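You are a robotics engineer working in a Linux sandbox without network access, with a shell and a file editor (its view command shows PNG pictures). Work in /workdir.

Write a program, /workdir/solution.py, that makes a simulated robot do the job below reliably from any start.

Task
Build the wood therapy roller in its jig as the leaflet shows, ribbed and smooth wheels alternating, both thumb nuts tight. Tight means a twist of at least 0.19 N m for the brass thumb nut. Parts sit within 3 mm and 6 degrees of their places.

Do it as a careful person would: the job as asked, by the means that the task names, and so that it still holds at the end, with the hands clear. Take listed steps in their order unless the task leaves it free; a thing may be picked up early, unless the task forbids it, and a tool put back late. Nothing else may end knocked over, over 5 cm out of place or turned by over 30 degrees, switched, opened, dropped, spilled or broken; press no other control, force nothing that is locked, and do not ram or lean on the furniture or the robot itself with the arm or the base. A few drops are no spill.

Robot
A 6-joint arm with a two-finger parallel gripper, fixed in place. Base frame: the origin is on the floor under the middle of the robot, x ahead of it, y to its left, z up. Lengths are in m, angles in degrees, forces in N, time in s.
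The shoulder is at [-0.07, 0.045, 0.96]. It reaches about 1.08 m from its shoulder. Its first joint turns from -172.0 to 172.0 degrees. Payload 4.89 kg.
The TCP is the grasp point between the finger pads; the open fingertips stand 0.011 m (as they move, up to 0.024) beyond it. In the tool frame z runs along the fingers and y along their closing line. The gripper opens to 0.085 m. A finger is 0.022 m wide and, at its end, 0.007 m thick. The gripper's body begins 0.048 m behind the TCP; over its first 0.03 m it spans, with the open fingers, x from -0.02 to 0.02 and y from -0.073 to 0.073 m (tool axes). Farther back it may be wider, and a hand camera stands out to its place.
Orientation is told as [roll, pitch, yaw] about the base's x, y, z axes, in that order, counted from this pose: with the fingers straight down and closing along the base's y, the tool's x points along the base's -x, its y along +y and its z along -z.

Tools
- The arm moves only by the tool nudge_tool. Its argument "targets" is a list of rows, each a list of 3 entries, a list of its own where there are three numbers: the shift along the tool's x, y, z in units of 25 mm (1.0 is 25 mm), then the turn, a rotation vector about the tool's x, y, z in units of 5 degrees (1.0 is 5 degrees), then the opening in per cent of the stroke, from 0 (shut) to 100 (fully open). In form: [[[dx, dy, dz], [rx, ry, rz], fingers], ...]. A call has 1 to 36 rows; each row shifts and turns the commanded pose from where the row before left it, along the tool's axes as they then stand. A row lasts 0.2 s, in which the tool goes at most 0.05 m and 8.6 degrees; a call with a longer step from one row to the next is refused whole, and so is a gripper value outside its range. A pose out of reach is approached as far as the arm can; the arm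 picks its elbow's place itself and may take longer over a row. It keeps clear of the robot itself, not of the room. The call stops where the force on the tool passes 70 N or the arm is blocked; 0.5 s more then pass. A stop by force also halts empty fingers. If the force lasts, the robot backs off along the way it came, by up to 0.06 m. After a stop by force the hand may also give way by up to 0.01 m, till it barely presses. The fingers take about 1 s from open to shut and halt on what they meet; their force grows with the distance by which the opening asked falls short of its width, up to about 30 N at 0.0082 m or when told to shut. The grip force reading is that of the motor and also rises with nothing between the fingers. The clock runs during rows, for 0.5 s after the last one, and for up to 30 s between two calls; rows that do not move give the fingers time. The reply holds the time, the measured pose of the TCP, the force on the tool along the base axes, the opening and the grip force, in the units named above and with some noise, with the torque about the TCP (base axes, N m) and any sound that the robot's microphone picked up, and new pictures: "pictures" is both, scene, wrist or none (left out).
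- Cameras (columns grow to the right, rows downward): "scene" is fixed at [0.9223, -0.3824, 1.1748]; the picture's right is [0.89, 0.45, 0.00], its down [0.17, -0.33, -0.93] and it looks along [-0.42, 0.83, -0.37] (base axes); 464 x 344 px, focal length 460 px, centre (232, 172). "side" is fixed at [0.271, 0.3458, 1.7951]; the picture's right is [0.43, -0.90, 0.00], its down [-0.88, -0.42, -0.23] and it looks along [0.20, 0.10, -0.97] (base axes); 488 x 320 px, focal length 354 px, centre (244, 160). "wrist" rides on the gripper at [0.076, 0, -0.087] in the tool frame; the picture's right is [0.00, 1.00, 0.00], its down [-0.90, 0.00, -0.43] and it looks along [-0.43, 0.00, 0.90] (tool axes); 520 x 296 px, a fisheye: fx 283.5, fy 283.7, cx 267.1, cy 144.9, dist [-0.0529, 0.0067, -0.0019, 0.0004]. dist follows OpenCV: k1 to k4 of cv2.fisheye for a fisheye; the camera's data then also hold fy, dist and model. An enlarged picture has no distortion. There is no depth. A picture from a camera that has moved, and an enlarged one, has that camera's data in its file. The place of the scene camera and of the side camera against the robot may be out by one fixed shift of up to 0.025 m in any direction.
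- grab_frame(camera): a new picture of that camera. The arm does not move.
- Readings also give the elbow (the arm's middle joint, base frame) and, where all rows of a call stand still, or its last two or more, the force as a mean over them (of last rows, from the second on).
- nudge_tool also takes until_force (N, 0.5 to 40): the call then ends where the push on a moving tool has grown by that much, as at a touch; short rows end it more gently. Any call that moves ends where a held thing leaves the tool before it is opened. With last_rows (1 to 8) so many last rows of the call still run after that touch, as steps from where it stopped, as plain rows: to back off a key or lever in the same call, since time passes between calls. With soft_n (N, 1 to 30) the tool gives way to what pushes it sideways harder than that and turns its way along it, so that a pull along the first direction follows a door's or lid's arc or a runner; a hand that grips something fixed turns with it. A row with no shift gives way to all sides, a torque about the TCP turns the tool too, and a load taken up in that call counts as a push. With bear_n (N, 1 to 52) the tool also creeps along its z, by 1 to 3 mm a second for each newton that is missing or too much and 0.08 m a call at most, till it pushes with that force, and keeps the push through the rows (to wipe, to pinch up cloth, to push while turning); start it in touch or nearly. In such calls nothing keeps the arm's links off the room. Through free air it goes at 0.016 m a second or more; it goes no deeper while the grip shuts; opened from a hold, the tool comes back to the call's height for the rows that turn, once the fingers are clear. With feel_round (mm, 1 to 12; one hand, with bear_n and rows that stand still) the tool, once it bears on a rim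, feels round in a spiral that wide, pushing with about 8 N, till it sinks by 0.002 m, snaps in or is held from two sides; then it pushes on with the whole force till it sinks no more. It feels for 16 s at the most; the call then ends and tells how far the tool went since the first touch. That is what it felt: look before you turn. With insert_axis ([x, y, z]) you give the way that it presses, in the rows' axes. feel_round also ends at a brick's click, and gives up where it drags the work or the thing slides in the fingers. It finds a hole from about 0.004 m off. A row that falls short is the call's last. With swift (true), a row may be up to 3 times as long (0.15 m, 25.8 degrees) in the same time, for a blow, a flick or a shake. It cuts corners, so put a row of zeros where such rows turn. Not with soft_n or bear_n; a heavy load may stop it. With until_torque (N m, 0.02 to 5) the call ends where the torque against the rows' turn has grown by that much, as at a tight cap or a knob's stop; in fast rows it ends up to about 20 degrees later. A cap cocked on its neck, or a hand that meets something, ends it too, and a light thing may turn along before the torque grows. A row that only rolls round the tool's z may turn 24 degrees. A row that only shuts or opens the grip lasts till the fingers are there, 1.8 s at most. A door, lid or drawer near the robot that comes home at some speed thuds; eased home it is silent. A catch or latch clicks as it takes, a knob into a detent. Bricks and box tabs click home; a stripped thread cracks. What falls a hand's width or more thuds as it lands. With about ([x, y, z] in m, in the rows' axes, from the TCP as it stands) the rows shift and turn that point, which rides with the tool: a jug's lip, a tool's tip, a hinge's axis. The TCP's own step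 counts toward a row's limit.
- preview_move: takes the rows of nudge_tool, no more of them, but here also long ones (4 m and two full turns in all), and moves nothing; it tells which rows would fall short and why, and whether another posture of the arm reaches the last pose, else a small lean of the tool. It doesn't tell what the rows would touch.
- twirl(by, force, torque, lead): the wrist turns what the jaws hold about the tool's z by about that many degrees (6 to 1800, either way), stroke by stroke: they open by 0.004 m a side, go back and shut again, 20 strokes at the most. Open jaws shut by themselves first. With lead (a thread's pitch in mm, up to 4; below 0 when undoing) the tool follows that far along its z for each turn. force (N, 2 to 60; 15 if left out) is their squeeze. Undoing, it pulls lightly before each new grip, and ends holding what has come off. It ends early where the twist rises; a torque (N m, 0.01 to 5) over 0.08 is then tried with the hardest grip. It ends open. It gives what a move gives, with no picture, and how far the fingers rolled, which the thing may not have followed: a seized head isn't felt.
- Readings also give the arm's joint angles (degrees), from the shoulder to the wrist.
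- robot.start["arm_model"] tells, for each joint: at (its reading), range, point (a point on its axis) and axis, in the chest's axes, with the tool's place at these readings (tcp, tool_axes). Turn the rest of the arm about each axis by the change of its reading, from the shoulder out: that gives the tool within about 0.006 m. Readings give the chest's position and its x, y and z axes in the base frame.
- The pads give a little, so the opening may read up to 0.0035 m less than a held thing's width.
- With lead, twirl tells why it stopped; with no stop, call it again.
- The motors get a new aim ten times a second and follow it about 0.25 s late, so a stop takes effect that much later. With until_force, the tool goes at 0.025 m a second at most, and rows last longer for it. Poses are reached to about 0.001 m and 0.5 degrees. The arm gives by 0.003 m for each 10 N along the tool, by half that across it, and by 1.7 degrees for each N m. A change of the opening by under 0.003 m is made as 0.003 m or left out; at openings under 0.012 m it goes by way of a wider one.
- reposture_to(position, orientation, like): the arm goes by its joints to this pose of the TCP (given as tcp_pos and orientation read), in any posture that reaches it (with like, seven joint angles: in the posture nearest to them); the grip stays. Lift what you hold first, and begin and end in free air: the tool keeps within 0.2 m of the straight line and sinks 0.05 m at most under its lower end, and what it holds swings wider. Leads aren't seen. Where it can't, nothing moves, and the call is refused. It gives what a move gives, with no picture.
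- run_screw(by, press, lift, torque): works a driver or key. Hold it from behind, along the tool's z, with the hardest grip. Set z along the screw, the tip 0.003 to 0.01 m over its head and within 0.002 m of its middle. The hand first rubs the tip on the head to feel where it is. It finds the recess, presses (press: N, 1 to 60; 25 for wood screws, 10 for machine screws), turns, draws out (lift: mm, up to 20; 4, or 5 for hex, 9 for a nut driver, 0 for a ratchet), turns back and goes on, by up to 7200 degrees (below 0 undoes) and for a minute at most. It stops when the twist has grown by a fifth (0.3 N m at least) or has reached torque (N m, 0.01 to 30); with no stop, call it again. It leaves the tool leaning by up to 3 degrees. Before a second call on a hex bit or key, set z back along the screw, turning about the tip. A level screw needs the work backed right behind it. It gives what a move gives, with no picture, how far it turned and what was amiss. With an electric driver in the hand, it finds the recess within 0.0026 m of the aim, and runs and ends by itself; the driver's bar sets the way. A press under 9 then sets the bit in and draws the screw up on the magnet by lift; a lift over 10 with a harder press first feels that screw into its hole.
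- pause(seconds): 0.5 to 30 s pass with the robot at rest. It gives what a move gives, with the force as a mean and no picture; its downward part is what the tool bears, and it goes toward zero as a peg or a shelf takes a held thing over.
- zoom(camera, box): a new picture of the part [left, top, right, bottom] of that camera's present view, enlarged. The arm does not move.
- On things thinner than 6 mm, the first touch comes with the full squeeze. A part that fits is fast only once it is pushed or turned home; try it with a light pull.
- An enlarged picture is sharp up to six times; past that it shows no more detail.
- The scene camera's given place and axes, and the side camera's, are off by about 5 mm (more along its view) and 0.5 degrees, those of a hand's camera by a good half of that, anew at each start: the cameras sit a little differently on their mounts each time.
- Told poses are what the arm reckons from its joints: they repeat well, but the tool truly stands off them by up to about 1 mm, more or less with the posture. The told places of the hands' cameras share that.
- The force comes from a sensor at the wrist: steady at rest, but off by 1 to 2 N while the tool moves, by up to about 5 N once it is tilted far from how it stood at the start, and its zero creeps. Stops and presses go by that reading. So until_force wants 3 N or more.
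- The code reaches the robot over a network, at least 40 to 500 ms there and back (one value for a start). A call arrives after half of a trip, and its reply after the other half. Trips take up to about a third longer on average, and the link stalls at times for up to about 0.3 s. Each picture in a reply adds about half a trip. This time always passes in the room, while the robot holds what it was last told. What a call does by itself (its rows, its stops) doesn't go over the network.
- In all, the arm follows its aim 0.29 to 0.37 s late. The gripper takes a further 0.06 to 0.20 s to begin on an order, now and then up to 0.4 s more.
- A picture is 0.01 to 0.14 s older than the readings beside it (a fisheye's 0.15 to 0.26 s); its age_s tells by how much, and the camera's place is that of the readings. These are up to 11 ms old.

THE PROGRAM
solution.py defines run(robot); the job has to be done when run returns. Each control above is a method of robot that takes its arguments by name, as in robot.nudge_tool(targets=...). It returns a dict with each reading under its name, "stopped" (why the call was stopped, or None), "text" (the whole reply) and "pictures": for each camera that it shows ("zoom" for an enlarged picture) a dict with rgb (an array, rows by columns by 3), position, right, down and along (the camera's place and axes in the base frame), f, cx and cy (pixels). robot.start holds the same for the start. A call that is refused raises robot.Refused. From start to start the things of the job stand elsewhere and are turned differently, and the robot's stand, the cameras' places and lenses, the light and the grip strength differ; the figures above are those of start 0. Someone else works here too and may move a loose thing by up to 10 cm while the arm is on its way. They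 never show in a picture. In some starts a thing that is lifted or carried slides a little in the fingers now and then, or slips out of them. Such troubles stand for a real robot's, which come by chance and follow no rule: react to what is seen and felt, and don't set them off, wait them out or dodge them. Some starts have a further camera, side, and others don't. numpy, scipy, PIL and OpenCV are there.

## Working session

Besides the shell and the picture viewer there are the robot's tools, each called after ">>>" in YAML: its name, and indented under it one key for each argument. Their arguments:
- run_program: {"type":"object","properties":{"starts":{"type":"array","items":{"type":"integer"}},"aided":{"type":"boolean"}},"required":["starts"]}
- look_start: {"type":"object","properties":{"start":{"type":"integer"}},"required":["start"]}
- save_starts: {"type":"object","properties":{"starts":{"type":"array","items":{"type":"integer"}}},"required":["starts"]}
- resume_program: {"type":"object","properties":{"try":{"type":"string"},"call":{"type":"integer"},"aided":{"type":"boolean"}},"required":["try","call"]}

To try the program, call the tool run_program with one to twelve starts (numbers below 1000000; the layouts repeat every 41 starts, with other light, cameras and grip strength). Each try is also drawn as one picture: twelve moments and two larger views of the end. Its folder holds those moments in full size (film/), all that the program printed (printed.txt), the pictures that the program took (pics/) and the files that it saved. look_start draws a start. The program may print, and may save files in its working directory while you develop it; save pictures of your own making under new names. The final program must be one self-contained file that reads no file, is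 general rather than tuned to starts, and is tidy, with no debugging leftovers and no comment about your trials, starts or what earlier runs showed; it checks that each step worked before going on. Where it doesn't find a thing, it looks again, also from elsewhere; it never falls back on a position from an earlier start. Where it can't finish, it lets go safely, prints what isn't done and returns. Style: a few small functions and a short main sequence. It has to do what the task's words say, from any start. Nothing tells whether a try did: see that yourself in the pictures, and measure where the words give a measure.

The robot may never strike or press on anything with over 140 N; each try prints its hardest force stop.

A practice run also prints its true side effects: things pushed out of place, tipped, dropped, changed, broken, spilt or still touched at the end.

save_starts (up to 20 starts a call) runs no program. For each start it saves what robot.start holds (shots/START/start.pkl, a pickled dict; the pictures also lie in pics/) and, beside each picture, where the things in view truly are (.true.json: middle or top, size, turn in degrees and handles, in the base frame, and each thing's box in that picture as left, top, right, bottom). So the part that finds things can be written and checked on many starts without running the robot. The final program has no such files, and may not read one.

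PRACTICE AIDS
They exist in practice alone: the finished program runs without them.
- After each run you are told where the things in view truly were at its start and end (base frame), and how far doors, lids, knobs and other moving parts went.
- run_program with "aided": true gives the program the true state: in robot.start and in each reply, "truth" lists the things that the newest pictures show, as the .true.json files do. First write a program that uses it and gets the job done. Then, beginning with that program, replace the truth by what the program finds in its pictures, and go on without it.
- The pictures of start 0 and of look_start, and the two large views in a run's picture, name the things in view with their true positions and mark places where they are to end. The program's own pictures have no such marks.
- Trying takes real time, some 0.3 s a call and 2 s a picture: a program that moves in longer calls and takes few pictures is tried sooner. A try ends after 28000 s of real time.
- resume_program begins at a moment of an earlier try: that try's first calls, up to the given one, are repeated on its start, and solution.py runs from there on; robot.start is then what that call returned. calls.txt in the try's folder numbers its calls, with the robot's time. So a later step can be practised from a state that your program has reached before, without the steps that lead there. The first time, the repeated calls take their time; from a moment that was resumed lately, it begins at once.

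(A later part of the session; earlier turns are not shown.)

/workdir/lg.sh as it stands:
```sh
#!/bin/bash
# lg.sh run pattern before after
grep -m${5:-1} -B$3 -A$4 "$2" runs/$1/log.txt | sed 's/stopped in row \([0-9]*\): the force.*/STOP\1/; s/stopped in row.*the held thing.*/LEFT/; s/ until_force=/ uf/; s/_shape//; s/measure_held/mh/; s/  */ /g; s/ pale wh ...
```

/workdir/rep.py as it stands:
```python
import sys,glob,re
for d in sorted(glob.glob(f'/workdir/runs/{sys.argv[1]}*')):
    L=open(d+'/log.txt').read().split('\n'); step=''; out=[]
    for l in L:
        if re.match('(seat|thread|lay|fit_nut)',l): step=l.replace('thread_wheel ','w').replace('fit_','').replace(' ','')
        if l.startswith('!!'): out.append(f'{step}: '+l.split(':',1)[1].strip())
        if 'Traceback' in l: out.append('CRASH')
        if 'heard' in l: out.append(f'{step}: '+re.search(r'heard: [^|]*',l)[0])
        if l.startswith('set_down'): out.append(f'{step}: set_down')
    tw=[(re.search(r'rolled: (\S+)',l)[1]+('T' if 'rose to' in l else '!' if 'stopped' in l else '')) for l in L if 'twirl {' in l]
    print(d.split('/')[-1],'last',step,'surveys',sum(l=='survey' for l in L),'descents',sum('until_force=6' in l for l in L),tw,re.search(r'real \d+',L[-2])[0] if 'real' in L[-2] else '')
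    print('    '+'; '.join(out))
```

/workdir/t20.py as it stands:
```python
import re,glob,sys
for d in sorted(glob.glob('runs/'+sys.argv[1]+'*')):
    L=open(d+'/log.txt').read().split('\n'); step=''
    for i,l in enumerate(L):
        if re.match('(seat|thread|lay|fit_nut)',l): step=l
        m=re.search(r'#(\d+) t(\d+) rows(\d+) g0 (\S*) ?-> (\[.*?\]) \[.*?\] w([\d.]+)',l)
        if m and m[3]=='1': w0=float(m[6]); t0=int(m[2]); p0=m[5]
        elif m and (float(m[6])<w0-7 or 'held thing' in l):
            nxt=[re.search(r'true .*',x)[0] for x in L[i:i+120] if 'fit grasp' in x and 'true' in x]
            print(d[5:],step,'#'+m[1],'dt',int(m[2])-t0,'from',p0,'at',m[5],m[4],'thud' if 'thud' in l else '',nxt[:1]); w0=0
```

>>> run_program:
  starts: [20,21,22,23,24,25,26,27,28,29]

```text
start 20: the program ran to its end; ended at 1100 s after 397 calls; force stops 0; side effects: none; picture: runs/024_start20/film.png
truly, at the start (base frame, m): roller jig middle [0.643, 0.432, 0.751], turned -45.0 degrees; roller frame middle [0.776, 0.244, 0.805], turned 56.0 degrees; side bar middle [0.83, 0.207, 0.751], turned 56.0 degrees; ribbed pale wheel middle [0.288, 0.6, 0.754], turned 114.0 degrees; smooth dark wheel middle [0.398, 0.475, 0.754], turned -64.0 degrees; ribbed pale wheel middle [0.433, 0.749, 0.754], turned -148.0 degrees; smooth dark wheel middle [0.582, 0.767, 0.75], turned 69.0 degrees; ribbed pale wheel middle [0.466, 0.617, 0.754], turned 53.0 degrees; smooth dark wheel middle [0.562, 0.642, 0.754], turned -45.0 degrees; ribbed pale wheel middle [0.393, 0.596, 0.754], turned 55.0 degrees; smooth dark wheel middle [0.383, 0.698, 0.754], turned 18.0 degrees; ribbed pale wheel middle [0.622, 0.61, 0.75], turned 45.0 degrees; smooth dark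 wheel middle [0.353, 0.641, 0.754], turned -45.0 degrees; ribbed pale wheel middle [0.5, 0.692, 0.754], turned 70.0 degrees; smooth dark wheel middle [0.457, 0.537, 0.754], turned -45.0 degrees; brass thumb nut middle [0.854, 0.143, 0.751], turned -34.0 degrees
truly, at the end (base frame, m): roller jig middle [0.643, 0.432, 0.751], turned -45.0 degrees; roller frame middle [0.643, 0.432, 0.816], turned 134.0 degrees; side bar middle [0.643, 0.432, 0.857], turned -46.0 degrees; ribbed pale wheel middle [0.661, 0.413, 0.779], turned -83.0 degrees; smooth dark wheel middle [0.625, 0.45, 0.779], turned -154.0 degrees; ribbed pale wheel middle [0.625, 0.45, 0.839], turned 32.0 degrees; smooth dark wheel middle [0.589, 0.488, 0.839], turned -61.0 degrees; ribbed pale wheel middle [0.625, 0.45, 0.799], turned -44.0 degrees; smooth dark wheel middle [0.661, 0.413, 0.839], turned -92.0 degrees; ribbed pale wheel middle [0.589, 0.487, 0.779], turned 25.0 degrees; smooth dark wheel middle [0.624, 0.45, 0.819], turned -162.0 degrees; ribbed pale wheel middle [0.589, 0.488, 0.819], turned 42.0 degrees; smooth dark wheel middle [0.589, 0.488, 0.799], turned 169.0 degrees; ribbed pale wheel middle [0.662, 0.413, 0.819], turned -33.0 degrees; smooth dark wheel middle [0.661, 0.413, 0.799], turned -64.0 degrees; brass thumb nut middle [0.698, 0.376, 0.872], turned -124.0 degrees

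start 21: the program ran to its end; ended at 1290 s after 512 calls; force stops 0; side effects: none; picture: runs/024_start21/film.png
truly, at the start (base frame, m): roller jig middle [0.663, 0.501, 0.751], turned -162.0 degrees; roller frame middle [0.825, 0.332, 0.805], turned 41.0 degrees; side bar middle [0.868, 0.283, 0.751], turned 41.0 degrees; ribbed pale wheel middle [0.452, 0.701, 0.754], turned 55.0 degrees; smooth dark wheel middle [0.336, 0.695, 0.754], turned -45.0 degrees; ribbed pale wheel middle [0.493, 0.852, 0.754], turned -45.0 degrees; smooth dark wheel middle [0.493, 0.747, 0.754], turned -45.0 degrees; ribbed pale wheel middle [0.441, 0.59, 0.754], turned -45.0 degrees; smooth dark wheel middle [0.598, 0.747, 0.754], turned -45.0 degrees; ribbed pale wheel middle [0.395, 0.657, 0.754], turned -56.0 degrees; smooth dark wheel middle [0.441, 0.8, 0.754], turned -45.0 degrees; ribbed pale wheel middle [0.594, 0.646, 0.75], turned 12.0 degrees; smooth dark wheel middle [0.388, 0.747, 0.754], turned -45.0 degrees; ribbed pale wheel middle [0.545, 0.8, 0.754], turned -45.0 degrees; smooth dark wheel middle [0.493, 0.643, 0.754], turned -45.0 degrees; brass thumb nut middle [0.875, 0.214, 0.751], turned -49.0 degrees
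truly, at the end (base frame, m): roller jig middle [0.663, 0.501, 0.751], turned -162.0 degrees; roller frame middle [0.664, 0.501, 0.816], turned -162.0 degrees; side bar middle [0.664, 0.501, 0.857], turned 18.0 degrees; ribbed pale wheel middle [0.639, 0.493, 0.799], turned 18.0 degrees; smooth dark wheel middle [0.639, 0.493, 0.779], turned -35.0 degrees; ribbed pale wheel middle [0.639, 0.493, 0.839], turned -110.0 degrees; smooth dark wheel middle [0.639, 0.493, 0.819], turned -90.0 degrees; ribbed pale wheel middle [0.688, 0.509, 0.779], turned -101.0 degrees; smooth dark wheel middle [0.59, 0.477, 0.839], turned -101.0 degrees; ribbed pale wheel middle [0.59, 0.477, 0.779], turned -95.0 degrees; smooth dark wheel middle [0.689, 0.509, 0.839], turned -13.0 degrees; ribbed pale wheel middle [0.688, 0.509, 0.819], turned -111.0 degrees; smooth dark wheel middle [0.589, 0.477, 0.799], turned -119.0 degrees; ribbed pale wheel middle [0.59, 0.477, 0.819], turned -90.0 degrees; smooth dark wheel middle [0.688, 0.509, 0.799], turned -14.0 degrees; brass thumb nut middle [0.738, 0.525, 0.872], turned -57.0 degrees

start 22: the program ran to its end; ended at 1105 s after 445 calls; force stops 0; side effects: none; picture: runs/024_start22/film.png
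truly, at the start (base frame, m): roller jig middle [0.755, 0.298, 0.751], turned -120.0 degrees; roller frame middle [0.881, 0.201, 0.805], turned 48.0 degrees; side bar middle [0.929, 0.157, 0.751], turned 48.0 degrees; ribbed pale wheel middle [0.476, 0.518, 0.754], turned -45.0 degrees; smooth dark wheel middle [0.371, 0.518, 0.754], turned -45.0 degrees; ribbed pale wheel middle [0.551, 0.643, 0.754], turned -17.0 degrees; smooth dark wheel middle [0.528, 0.571, 0.754], turned -45.0 degrees; ribbed pale wheel middle [0.476, 0.414, 0.754], turned -45.0 degrees; smooth dark wheel middle [0.667, 0.513, 0.75], turned -22.0 degrees; ribbed pale wheel middle [0.424, 0.466, 0.754], turned -45.0 degrees; smooth dark wheel middle [0.476, 0.623, 0.754], turned -45.0 degrees; ribbed pale wheel middle [0.581, 0.518, 0.754], turned -45.0 degrees; smooth dark wheel middle [0.424, 0.571, 0.754], turned -45.0 degrees; ribbed pale wheel middle [0.639, 0.684, 0.75], turned 138.0 degrees; smooth dark wheel middle [0.543, 0.474, 0.754], turned -137.0 degrees; brass thumb nut middle [0.944, 0.09, 0.751], turned -42.0 degrees
truly, at the end (base frame, m): roller jig middle [0.755, 0.298, 0.751], turned -120.0 degrees; roller frame middle [0.756, 0.298, 0.816], turned 60.0 degrees; side bar middle [0.757, 0.299, 0.857], turned 60.0 degrees; ribbed pale wheel middle [0.768, 0.321, 0.799], turned -41.0 degrees; smooth dark wheel middle [0.769, 0.321, 0.779], turned 6.0 degrees; ribbed pale wheel middle [0.795, 0.366, 0.819], turned -10.0 degrees; smooth dark wheel middle [0.768, 0.321, 0.819], turned -48.0 degrees; ribbed pale wheel middle [0.743, 0.276, 0.779], turned -74.0 degrees; smooth dark wheel middle [0.795, 0.366, 0.839], turned -91.0 degrees; ribbed pale wheel middle [0.795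, 0.366, 0.779], turned -42.0 degrees; smooth dark wheel middle [0.743, 0.276, 0.839], turned 39.0 degrees; ribbed pale wheel middle [0.743, 0.276, 0.819], turned 30.0 degrees; smooth dark wheel middle [0.795, 0.366, 0.799], turned 32.0 degrees; ribbed pale wheel middle [0.769, 0.321, 0.839], turned 150.0 degrees; smooth dark wheel middle [0.743, 0.276, 0.799], turned -169.0 degrees; brass thumb nut middle [0.795, 0.366, 0.871], turned -30.0 degrees

start 23: the program ran to its end; ended at 1060 s after 361 calls; force stops 0; side effects: none; picture: runs/024_start23/film.png
truly, at the start (base frame, m): roller jig middle [0.533, 0.47, 0.751], turned -175.0 degrees; roller frame middle [0.746, 0.327, 0.805], turned 47.0 degrees; side bar middle [0.793, 0.283, 0.751], turned 47.0 degrees; ribbed pale wheel middle [0.331, 0.672, 0.754], turned -45.0 degrees; smooth dark wheel middle [0.226, 0.673, 0.754], turned -45.0 degrees; ribbed pale wheel middle [0.384, 0.829, 0.754], turned -45.0 degrees; smooth dark wheel middle [0.384, 0.724, 0.754], turned -45.0 degrees; ribbed pale wheel middle [0.331, 0.568, 0.754], turned -45.0 degrees; smooth dark wheel middle [0.478, 0.708, 0.754], turned 46.0 degrees; ribbed pale wheel middle [0.279, 0.62, 0.754], turned -45.0 degrees; smooth dark wheel middle [0.332, 0.777, 0.754], turned -45.0 degrees; ribbed pale wheel middle [0.436, 0.672, 0.754], turned -45.0 degrees; smooth dark wheel middle [0.279, 0.725, 0.754], turned -45.0 degrees; ribbed pale wheel middle [0.436, 0.776, 0.754], turned -45.0 degrees; smooth dark wheel middle [0.383, 0.62, 0.754], turned -45.0 degrees; brass thumb nut middle [0.806, 0.215, 0.751], turned -43.0 degrees
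truly, at the end (base frame, m): roller jig middle [0.533, 0.47, 0.751], turned -175.0 degrees; roller frame middle [0.533, 0.47, 0.816], turned -176.0 degrees; side bar middle [0.533, 0.469, 0.857], turned 5.0 degrees; ribbed pale wheel middle [0.506, 0.467, 0.799], turned -107.0 degrees; smooth dark wheel middle [0.506, 0.467, 0.779], turned -45.0 degrees; ribbed pale wheel middle [0.507, 0.467, 0.839], turned -39.0 degrees; smooth dark wheel middle [0.507, 0.467, 0.819], turned -104.0 degrees; ribbed pale wheel middle [0.558, 0.472, 0.779], turned -130.0 degrees; smooth dark wheel middle [0.559, 0.472, 0.839], turned 78.0 degrees; ribbed pale wheel middle [0.455, 0.463, 0.779], turned -98.0 degrees; smooth dark wheel middle [0.455, 0.463, 0.839], turned -173.0 degrees; ribbed pale wheel middle [0.559, 0.472, 0.819], turned -41.0 degrees; smooth dark wheel middle [0.455, 0.463, 0.799], turned -169.0 degrees; ribbed pale wheel middle [0.455, 0.463, 0.819], turned -101.0 degrees; smooth dark wheel middle [0.559, 0.471, 0.799], turned -29.0 degrees; brass thumb nut middle [0.455, 0.464, 0.871], turned -98.0 degrees

start 24: the program ran to its end; ended at 1210 s after 469 calls; force stops 0; side effects: none; picture: runs/024_start24/film.png
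truly, at the start (base frame, m): roller jig middle [0.559, 0.514, 0.751], turned 137.0 degrees; roller frame middle [0.722, 0.35, 0.805], turned 45.0 degrees; side bar middle [0.768, 0.304, 0.751], turned 45.0 degrees; ribbed pale wheel middle [0.334, 0.66, 0.754], turned -45.0 degrees; smooth dark wheel middle [0.227, 0.681, 0.754], turned -46.0 degrees; ribbed pale wheel middle [0.387, 0.817, 0.754], turned -45.0 degrees; smooth dark wheel middle [0.46, 0.654, 0.754], turned -38.0 degrees; ribbed pale wheel middle [0.341, 0.543, 0.754], turned -127.0 degrees; smooth dark wheel middle [0.393, 0.713, 0.754], turned -76.0 degrees; ribbed pale wheel middle [0.282, 0.607, 0.754], turned -45.0 degrees; smooth dark wheel middle [0.334, 0.764, 0.754], turned -45.0 degrees; ribbed pale wheel middle [0.504, 0.815, 0.75], turned -88.0 degrees; smooth dark wheel middle [0.282, 0.712, 0.754], turned -45.0 degrees; ribbed pale wheel middle [0.439, 0.764, 0.754], turned -45.0 degrees; smooth dark wheel middle [0.387, 0.607, 0.754], turned -45.0 degrees; brass thumb nut middle [0.779, 0.237, 0.751], turned -45.0 degrees
truly, at the end (base frame, m): roller jig middle [0.559, 0.514, 0.751], turned 137.0 degrees; roller frame middle [0.56, 0.513, 0.816], turned 137.0 degrees; side bar middle [0.56, 0.513, 0.857], turned -43.0 degrees; ribbed pale wheel middle [0.541, 0.531, 0.799], turned 30.0 degrees; smooth dark wheel middle [0.579, 0.496, 0.799], turned 128.0 degrees; ribbed pale wheel middle [0.503, 0.567, 0.819], turned 84.0 degrees; smooth dark wheel middle [0.54, 0.531, 0.819], turned 137.0 degrees; ribbed pale wheel middle [0.579, 0.496, 0.779], turned 179.0 degrees; smooth dark wheel middle [0.579, 0.496, 0.839], turned 172.0 degrees; ribbed pale wheel middle [0.503, 0.567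, 0.779], turned 29.0 degrees; smooth dark wheel middle [0.503, 0.567, 0.839], turned -44.0 degrees; ribbed pale wheel middle [0.541, 0.532, 0.839], turned -7.0 degrees; smooth dark wheel middle [0.503, 0.567, 0.799], turned -40.0 degrees; ribbed pale wheel middle [0.579, 0.495, 0.819], turned -151.0 degrees; smooth dark wheel middle [0.541, 0.532, 0.779], turned 104.0 degrees; brass thumb nut middle [0.617, 0.46, 0.872], turned -121.0 degrees

start 25: the program ran to its end; ended at 947 s after 395 calls; force stops 0; side effects: none; picture: runs/024_start25/film.png
truly, at the start (base frame, m): roller jig middle [0.693, 0.4, 0.751], turned 34.0 degrees; roller frame middle [0.781, 0.237, 0.805], turned 42.0 degrees; side bar middle [0.825, 0.189, 0.751], turned 42.0 degrees; ribbed pale wheel middle [0.441, 0.554, 0.754], turned -45.0 degrees; smooth dark wheel middle [0.336, 0.554, 0.754], turned -45.0 degrees; ribbed pale wheel middle [0.491, 0.735, 0.754], turned 128.0 degrees; smooth dark wheel middle [0.493, 0.606, 0.754], turned -45.0 degrees; ribbed pale wheel middle [0.441, 0.449, 0.754], turned -45.0 degrees; smooth dark wheel middle [0.598, 0.606, 0.754], turned -45.0 degrees; ribbed pale wheel middle [0.388, 0.501, 0.754], turned -45.0 degrees; smooth dark wheel middle [0.441, 0.658, 0.754], turned -45.0 degrees; ribbed pale wheel middle [0.545, 0.554, 0.754], turned -45.0 degrees; smooth dark wheel middle [0.388, 0.606, 0.754], turned -45.0 degrees; ribbed pale wheel middle [0.617, 0.72, 0.75], turned -8.0 degrees; smooth dark wheel middle [0.493, 0.501, 0.754], turned -45.0 degrees; brass thumb nut middle [0.833, 0.121, 0.751], turned -48.0 degrees
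truly, at the end (base frame, m): roller jig middle [0.693, 0.4, 0.751], turned 34.0 degrees; roller frame middle [0.693, 0.401, 0.816], turned 34.0 degrees; side bar middle [0.694, 0.401, 0.857], turned 34.0 degrees; ribbed pale wheel middle [0.715, 0.415, 0.799], turned -70.0 degrees; smooth dark wheel middle [0.715, 0.415, 0.779], turned -11.0 degrees; ribbed pale wheel middle [0.759, 0.444, 0.819], turned 150.0 degrees; smooth dark wheel middle [0.715, 0.415, 0.819], turned -67.0 degrees; ribbed pale wheel middle [0.672, 0.386, 0.779], turned -90.0 degrees; smooth dark wheel middle [0.758, 0.443, 0.839], turned -90.0 degrees; ribbed pale wheel middle [0.758, 0.444, 0.779], turned -76.0 degrees; smooth dark wheel middle [0.672, 0.386, 0.839], turned 9.0 degrees; ribbed pale wheel middle [0.672, 0.387, 0.819], turned -72.0 degrees; smooth dark wheel middle [0.758, 0.444, 0.799], turned 2.0 degrees; ribbed pale wheel middle [0.715, 0.415, 0.839], turned 3.0 degrees; smooth dark wheel middle [0.671, 0.386, 0.799], turned 6.0 degrees; brass thumb nut middle [0.629, 0.357, 0.872], turned -34.0 degrees

start 26: the program ran to its end; ended at 1043 s after 443 calls; force stops 0; side effects: none; picture: runs/024_start26/film.png
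truly, at the start (base frame, m): roller jig middle [0.714, 0.431, 0.751], turned -45.0 degrees; roller frame middle [0.859, 0.252, 0.805], turned 30.0 degrees; side bar middle [0.892, 0.195, 0.751], turned 30.0 degrees; ribbed pale wheel middle [0.476, 0.589, 0.754], turned -45.0 degrees; smooth dark wheel middle [0.371, 0.589, 0.754], turned -45.0 degrees; ribbed pale wheel middle [0.528, 0.746, 0.754], turned -45.0 degrees; smooth dark wheel middle [0.528, 0.641, 0.754], turned -45.0 degrees; ribbed pale wheel middle [0.476, 0.484, 0.754], turned -45.0 degrees; smooth dark wheel middle [0.633, 0.641, 0.754], turned -45.0 degrees; ribbed pale wheel middle [0.437, 0.539, 0.754], turned 153.0 degrees; smooth dark wheel middle [0.476, 0.694, 0.754], turned -45.0 degrees; ribbed pale wheel middle [0.581, 0.589, 0.754], turned -45.0 degrees; smooth dark wheel middle [0.417, 0.634, 0.754], turned -118.0 degrees; ribbed pale wheel middle [0.679, 0.736, 0.75], turned -12.0 degrees; smooth dark wheel middle [0.528, 0.537, 0.754], turned -45.0 degrees; brass thumb nut middle [0.886, 0.127, 0.751], turned -60.0 degrees
truly, at the end (base frame, m): roller jig middle [0.714, 0.431, 0.751], turned -45.0 degrees; roller frame middle [0.714, 0.432, 0.816], turned 134.0 degrees; side bar middle [0.714, 0.432, 0.857], turned -46.0 degrees; ribbed pale wheel middle [0.695, 0.451, 0.799], turned -151.0 degrees; smooth dark wheel middle [0.695, 0.45, 0.779], turned -88.0 degrees; ribbed pale wheel middle [0.659, 0.488, 0.819], turned -99.0 degrees; smooth dark wheel middle [0.695, 0.45, 0.819], turned -154.0 degrees; ribbed pale wheel middle [0.732, 0.413, 0.779], turned -167.0 degrees; smooth dark wheel middle [0.659, 0.487, 0.839], turned -99.0 degrees; ribbed pale wheel middle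 [0.659, 0.487, 0.779], turned 59.0 degrees; smooth dark wheel middle [0.732, 0.413, 0.839], turned -82.0 degrees; ribbed pale wheel middle [0.732, 0.413, 0.819], turned -83.0 degrees; smooth dark wheel middle [0.659, 0.487, 0.799], turned -157.0 degrees; ribbed pale wheel middle [0.695, 0.45, 0.839], turned -27.0 degrees; smooth dark wheel middle [0.731, 0.413, 0.799], turned -73.0 degrees; brass thumb nut middle [0.768, 0.376, 0.872], turned -123.0 degrees

start 27: the program ran to its end; ended at 947 s after 381 calls; force stops 0; side effects: none; picture: runs/024_start27/film.png
truly, at the start (base frame, m): roller jig middle [0.517, 0.405, 0.751], turned 53.0 degrees; roller frame middle [0.712, 0.229, 0.805], turned 50.0 degrees; side bar middle [0.762, 0.187, 0.751], turned 50.0 degrees; ribbed pale wheel middle [0.334, 0.589, 0.754], turned -45.0 degrees; smooth dark wheel middle [0.21, 0.586, 0.754], turned -56.0 degrees; ribbed pale wheel middle [0.373, 0.748, 0.754], turned -123.0 degrees; smooth dark wheel middle [0.387, 0.641, 0.754], turned -45.0 degrees; ribbed pale wheel middle [0.334, 0.485, 0.754], turned -45.0 degrees; smooth dark wheel middle [0.464, 0.622, 0.754], turned -135.0 degrees; ribbed pale wheel middle [0.282, 0.537, 0.754], turned -45.0 degrees; smooth dark wheel middle [0.334, 0.694, 0.754], turned -45.0 degrees; ribbed pale wheel middle [0.441, 0.704, 0.754], turned 141.0 degrees; smooth dark wheel middle [0.282, 0.641, 0.754], turned -45.0 degrees; ribbed pale wheel middle [0.514, 0.763, 0.75], turned -51.0 degrees; smooth dark wheel middle [0.387, 0.537, 0.754], turned -45.0 degrees; brass thumb nut middle [0.779, 0.12, 0.751], turned -40.0 degrees
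truly, at the end (base frame, m): roller jig middle [0.517, 0.405, 0.751], turned 53.0 degrees; roller frame middle [0.517, 0.404, 0.816], turned 52.0 degrees; side bar middle [0.517, 0.404, 0.857], turned 52.0 degrees; ribbed pale wheel middle [0.532, 0.425, 0.799], turned -50.0 degrees; smooth dark wheel middle [0.532, 0.425, 0.779], turned -67.0 degrees; ribbed pale wheel middle [0.564, 0.466, 0.819], turned 171.0 degrees; smooth dark wheel middle [0.532, 0.425, 0.819], turned -55.0 degrees; ribbed pale wheel middle [0.564, 0.466, 0.779], turned -31.0 degrees; smooth dark wheel middle [0.501, 0.384, 0.839], turned -129.0 degrees; ribbed pale wheel middle [0.501, 0.384, 0.779], turned -12.0 degrees; smooth dark wheel middle [0.564, 0.466, 0.839], turned -101.0 degrees; ribbed pale wheel middle [0.501, 0.384, 0.819], turned 141.0 degrees; smooth dark wheel middle [0.564, 0.466, 0.799], turned -100.0 degrees; ribbed pale wheel middle [0.533, 0.425, 0.839], turned -56.0 degrees; smooth dark wheel middle [0.501, 0.384, 0.799], turned 28.0 degrees; brass thumb nut middle [0.469, 0.342, 0.872], turned -25.0 degrees

start 28: the program ran to its end; ended at 1351 s after 589 calls; force stops 0; side effects: none; picture: runs/024_start28/film.png
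truly, at the start (base frame, m): roller jig middle [0.744, 0.445, 0.751], turned 46.0 degrees; roller frame middle [0.83, 0.299, 0.805], turned 49.0 degrees; side bar middle [0.88, 0.256, 0.751], turned 49.0 degrees; ribbed pale wheel middle [0.476, 0.66, 0.754], turned -45.0 degrees; smooth dark wheel middle [0.371, 0.66, 0.754], turned -45.0 degrees; ribbed pale wheel middle [0.528, 0.817, 0.754], turned -45.0 degrees; smooth dark wheel middle [0.658, 0.81, 0.75], turned 153.0 degrees; ribbed pale wheel middle [0.476, 0.555, 0.754], turned -45.0 degrees; smooth dark wheel middle [0.633, 0.712, 0.754], turned -45.0 degrees; ribbed pale wheel middle [0.424, 0.607, 0.754], turned -45.0 degrees; smooth dark wheel middle [0.476, 0.764, 0.754], turned -45.0 degrees; ribbed pale wheel middle [0.561, 0.681, 0.754], turned 161.0 degrees; smooth dark wheel middle [0.429, 0.701, 0.754], turned 71.0 degrees; ribbed pale wheel middle [0.581, 0.764, 0.754], turned -45.0 degrees; smooth dark wheel middle [0.528, 0.607, 0.754], turned -45.0 degrees; brass thumb nut middle [0.896, 0.19, 0.751], turned -41.0 degrees
truly, at the end (base frame, m): roller jig middle [0.744, 0.445, 0.751], turned 46.0 degrees; roller frame middle [0.743, 0.445, 0.816], turned 46.0 degrees; side bar middle [0.743, 0.446, 0.857], turned 46.0 degrees; ribbed pale wheel middle [0.762, 0.464, 0.799], turned 9.0 degrees; smooth dark wheel middle [0.762, 0.464, 0.779], turned -1.0 degrees; ribbed pale wheel middle [0.761, 0.464, 0.839], turned -79.0 degrees; smooth dark wheel middle [0.797, 0.502, 0.839], turned 177.0 degrees; ribbed pale wheel middle [0.725, 0.426, 0.779], turned -87.0 degrees; smooth dark wheel middle [0.726, 0.426, 0.839], turned -10.0 degrees; ribbed pale wheel middle [0.797, 0.502, 0.779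], turned -71.0 degrees; smooth dark wheel middle [0.761, 0.464, 0.819], turned 20.0 degrees; ribbed pale wheel middle [0.726, 0.426, 0.819], turned 154.0 degrees; smooth dark wheel middle [0.797, 0.502, 0.799], turned 49.0 degrees; ribbed pale wheel middle [0.797, 0.502, 0.819], turned -57.0 degrees; smooth dark wheel middle [0.726, 0.427, 0.799], turned -37.0 degrees; brass thumb nut middle [0.689, 0.389, 0.872], turned -32.0 degrees

start 29: the program ran to its end; ended at 1201 s after 465 calls; force stops 0; side effects: none; picture: runs/024_start29/film.png
truly, at the start (base frame, m): roller jig middle [0.714, 0.385, 0.751], turned 92.0 degrees; roller frame middle [0.876, 0.205, 0.805], turned 36.0 degrees; side bar middle [0.915, 0.153, 0.751], turned 36.0 degrees; ribbed pale wheel middle [0.511, 0.554, 0.754], turned -45.0 degrees; smooth dark wheel middle [0.407, 0.554, 0.754], turned -45.0 degrees; ribbed pale wheel middle [0.556, 0.728, 0.754], turned -175.0 degrees; smooth dark wheel middle [0.574, 0.605, 0.754], turned 59.0 degrees; ribbed pale wheel middle [0.506, 0.44, 0.754], turned 168.0 degrees; smooth dark wheel middle [0.668, 0.606, 0.754], turned -45.0 degrees; ribbed pale wheel middle [0.459, 0.501, 0.754], turned -45.0 degrees; smooth dark wheel middle [0.511, 0.658, 0.754], turned -45.0 degrees; ribbed pale wheel middle [0.716, 0.684, 0.75], turned -68.0 degrees; smooth dark wheel middle [0.469, 0.593, 0.754], turned -129.0 degrees; ribbed pale wheel middle [0.616, 0.658, 0.754], turned -45.0 degrees; smooth dark wheel middle [0.564, 0.501, 0.754], turned -45.0 degrees; brass thumb nut middle [0.916, 0.084, 0.751], turned -54.0 degrees
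truly, at the end (base frame, m): roller jig middle [0.714, 0.385, 0.751], turned 92.0 degrees; roller frame middle [0.714, 0.384, 0.816], turned 91.0 degrees; side bar middle [0.714, 0.385, 0.857], turned 91.0 degrees; ribbed pale wheel middle [0.714, 0.41, 0.799], turned 56.0 degrees; smooth dark wheel middle [0.714, 0.411, 0.779], turned 39.0 degrees; ribbed pale wheel middle [0.713, 0.462, 0.819], turned -124.0 degrees; smooth dark wheel middle [0.714, 0.41, 0.819], turned 100.0 degrees; ribbed pale wheel middle [0.715, 0.358, 0.779], turned -153.0 degrees; smooth dark wheel middle [0.713, 0.462, 0.839], turned 42.0 degrees; ribbed pale wheel middle [0.713, 0.462, 0.779], turned -17.0 degrees; smooth dark wheel middle [0.715, 0.358, 0.839], turned 54.0 degrees; ribbed pale wheel middle [0.714, 0.41, 0.839], turned 7.0 degrees; smooth dark wheel middle [0.713, 0.462, 0.799], turned -89.0 degrees; ribbed pale wheel middle [0.715, 0.359, 0.819], turned -5.0 degrees; smooth dark wheel middle [0.715, 0.358, 0.799], turned 56.0 degrees; brass thumb nut middle [0.716, 0.306, 0.872], turned 16.0 degrees
```

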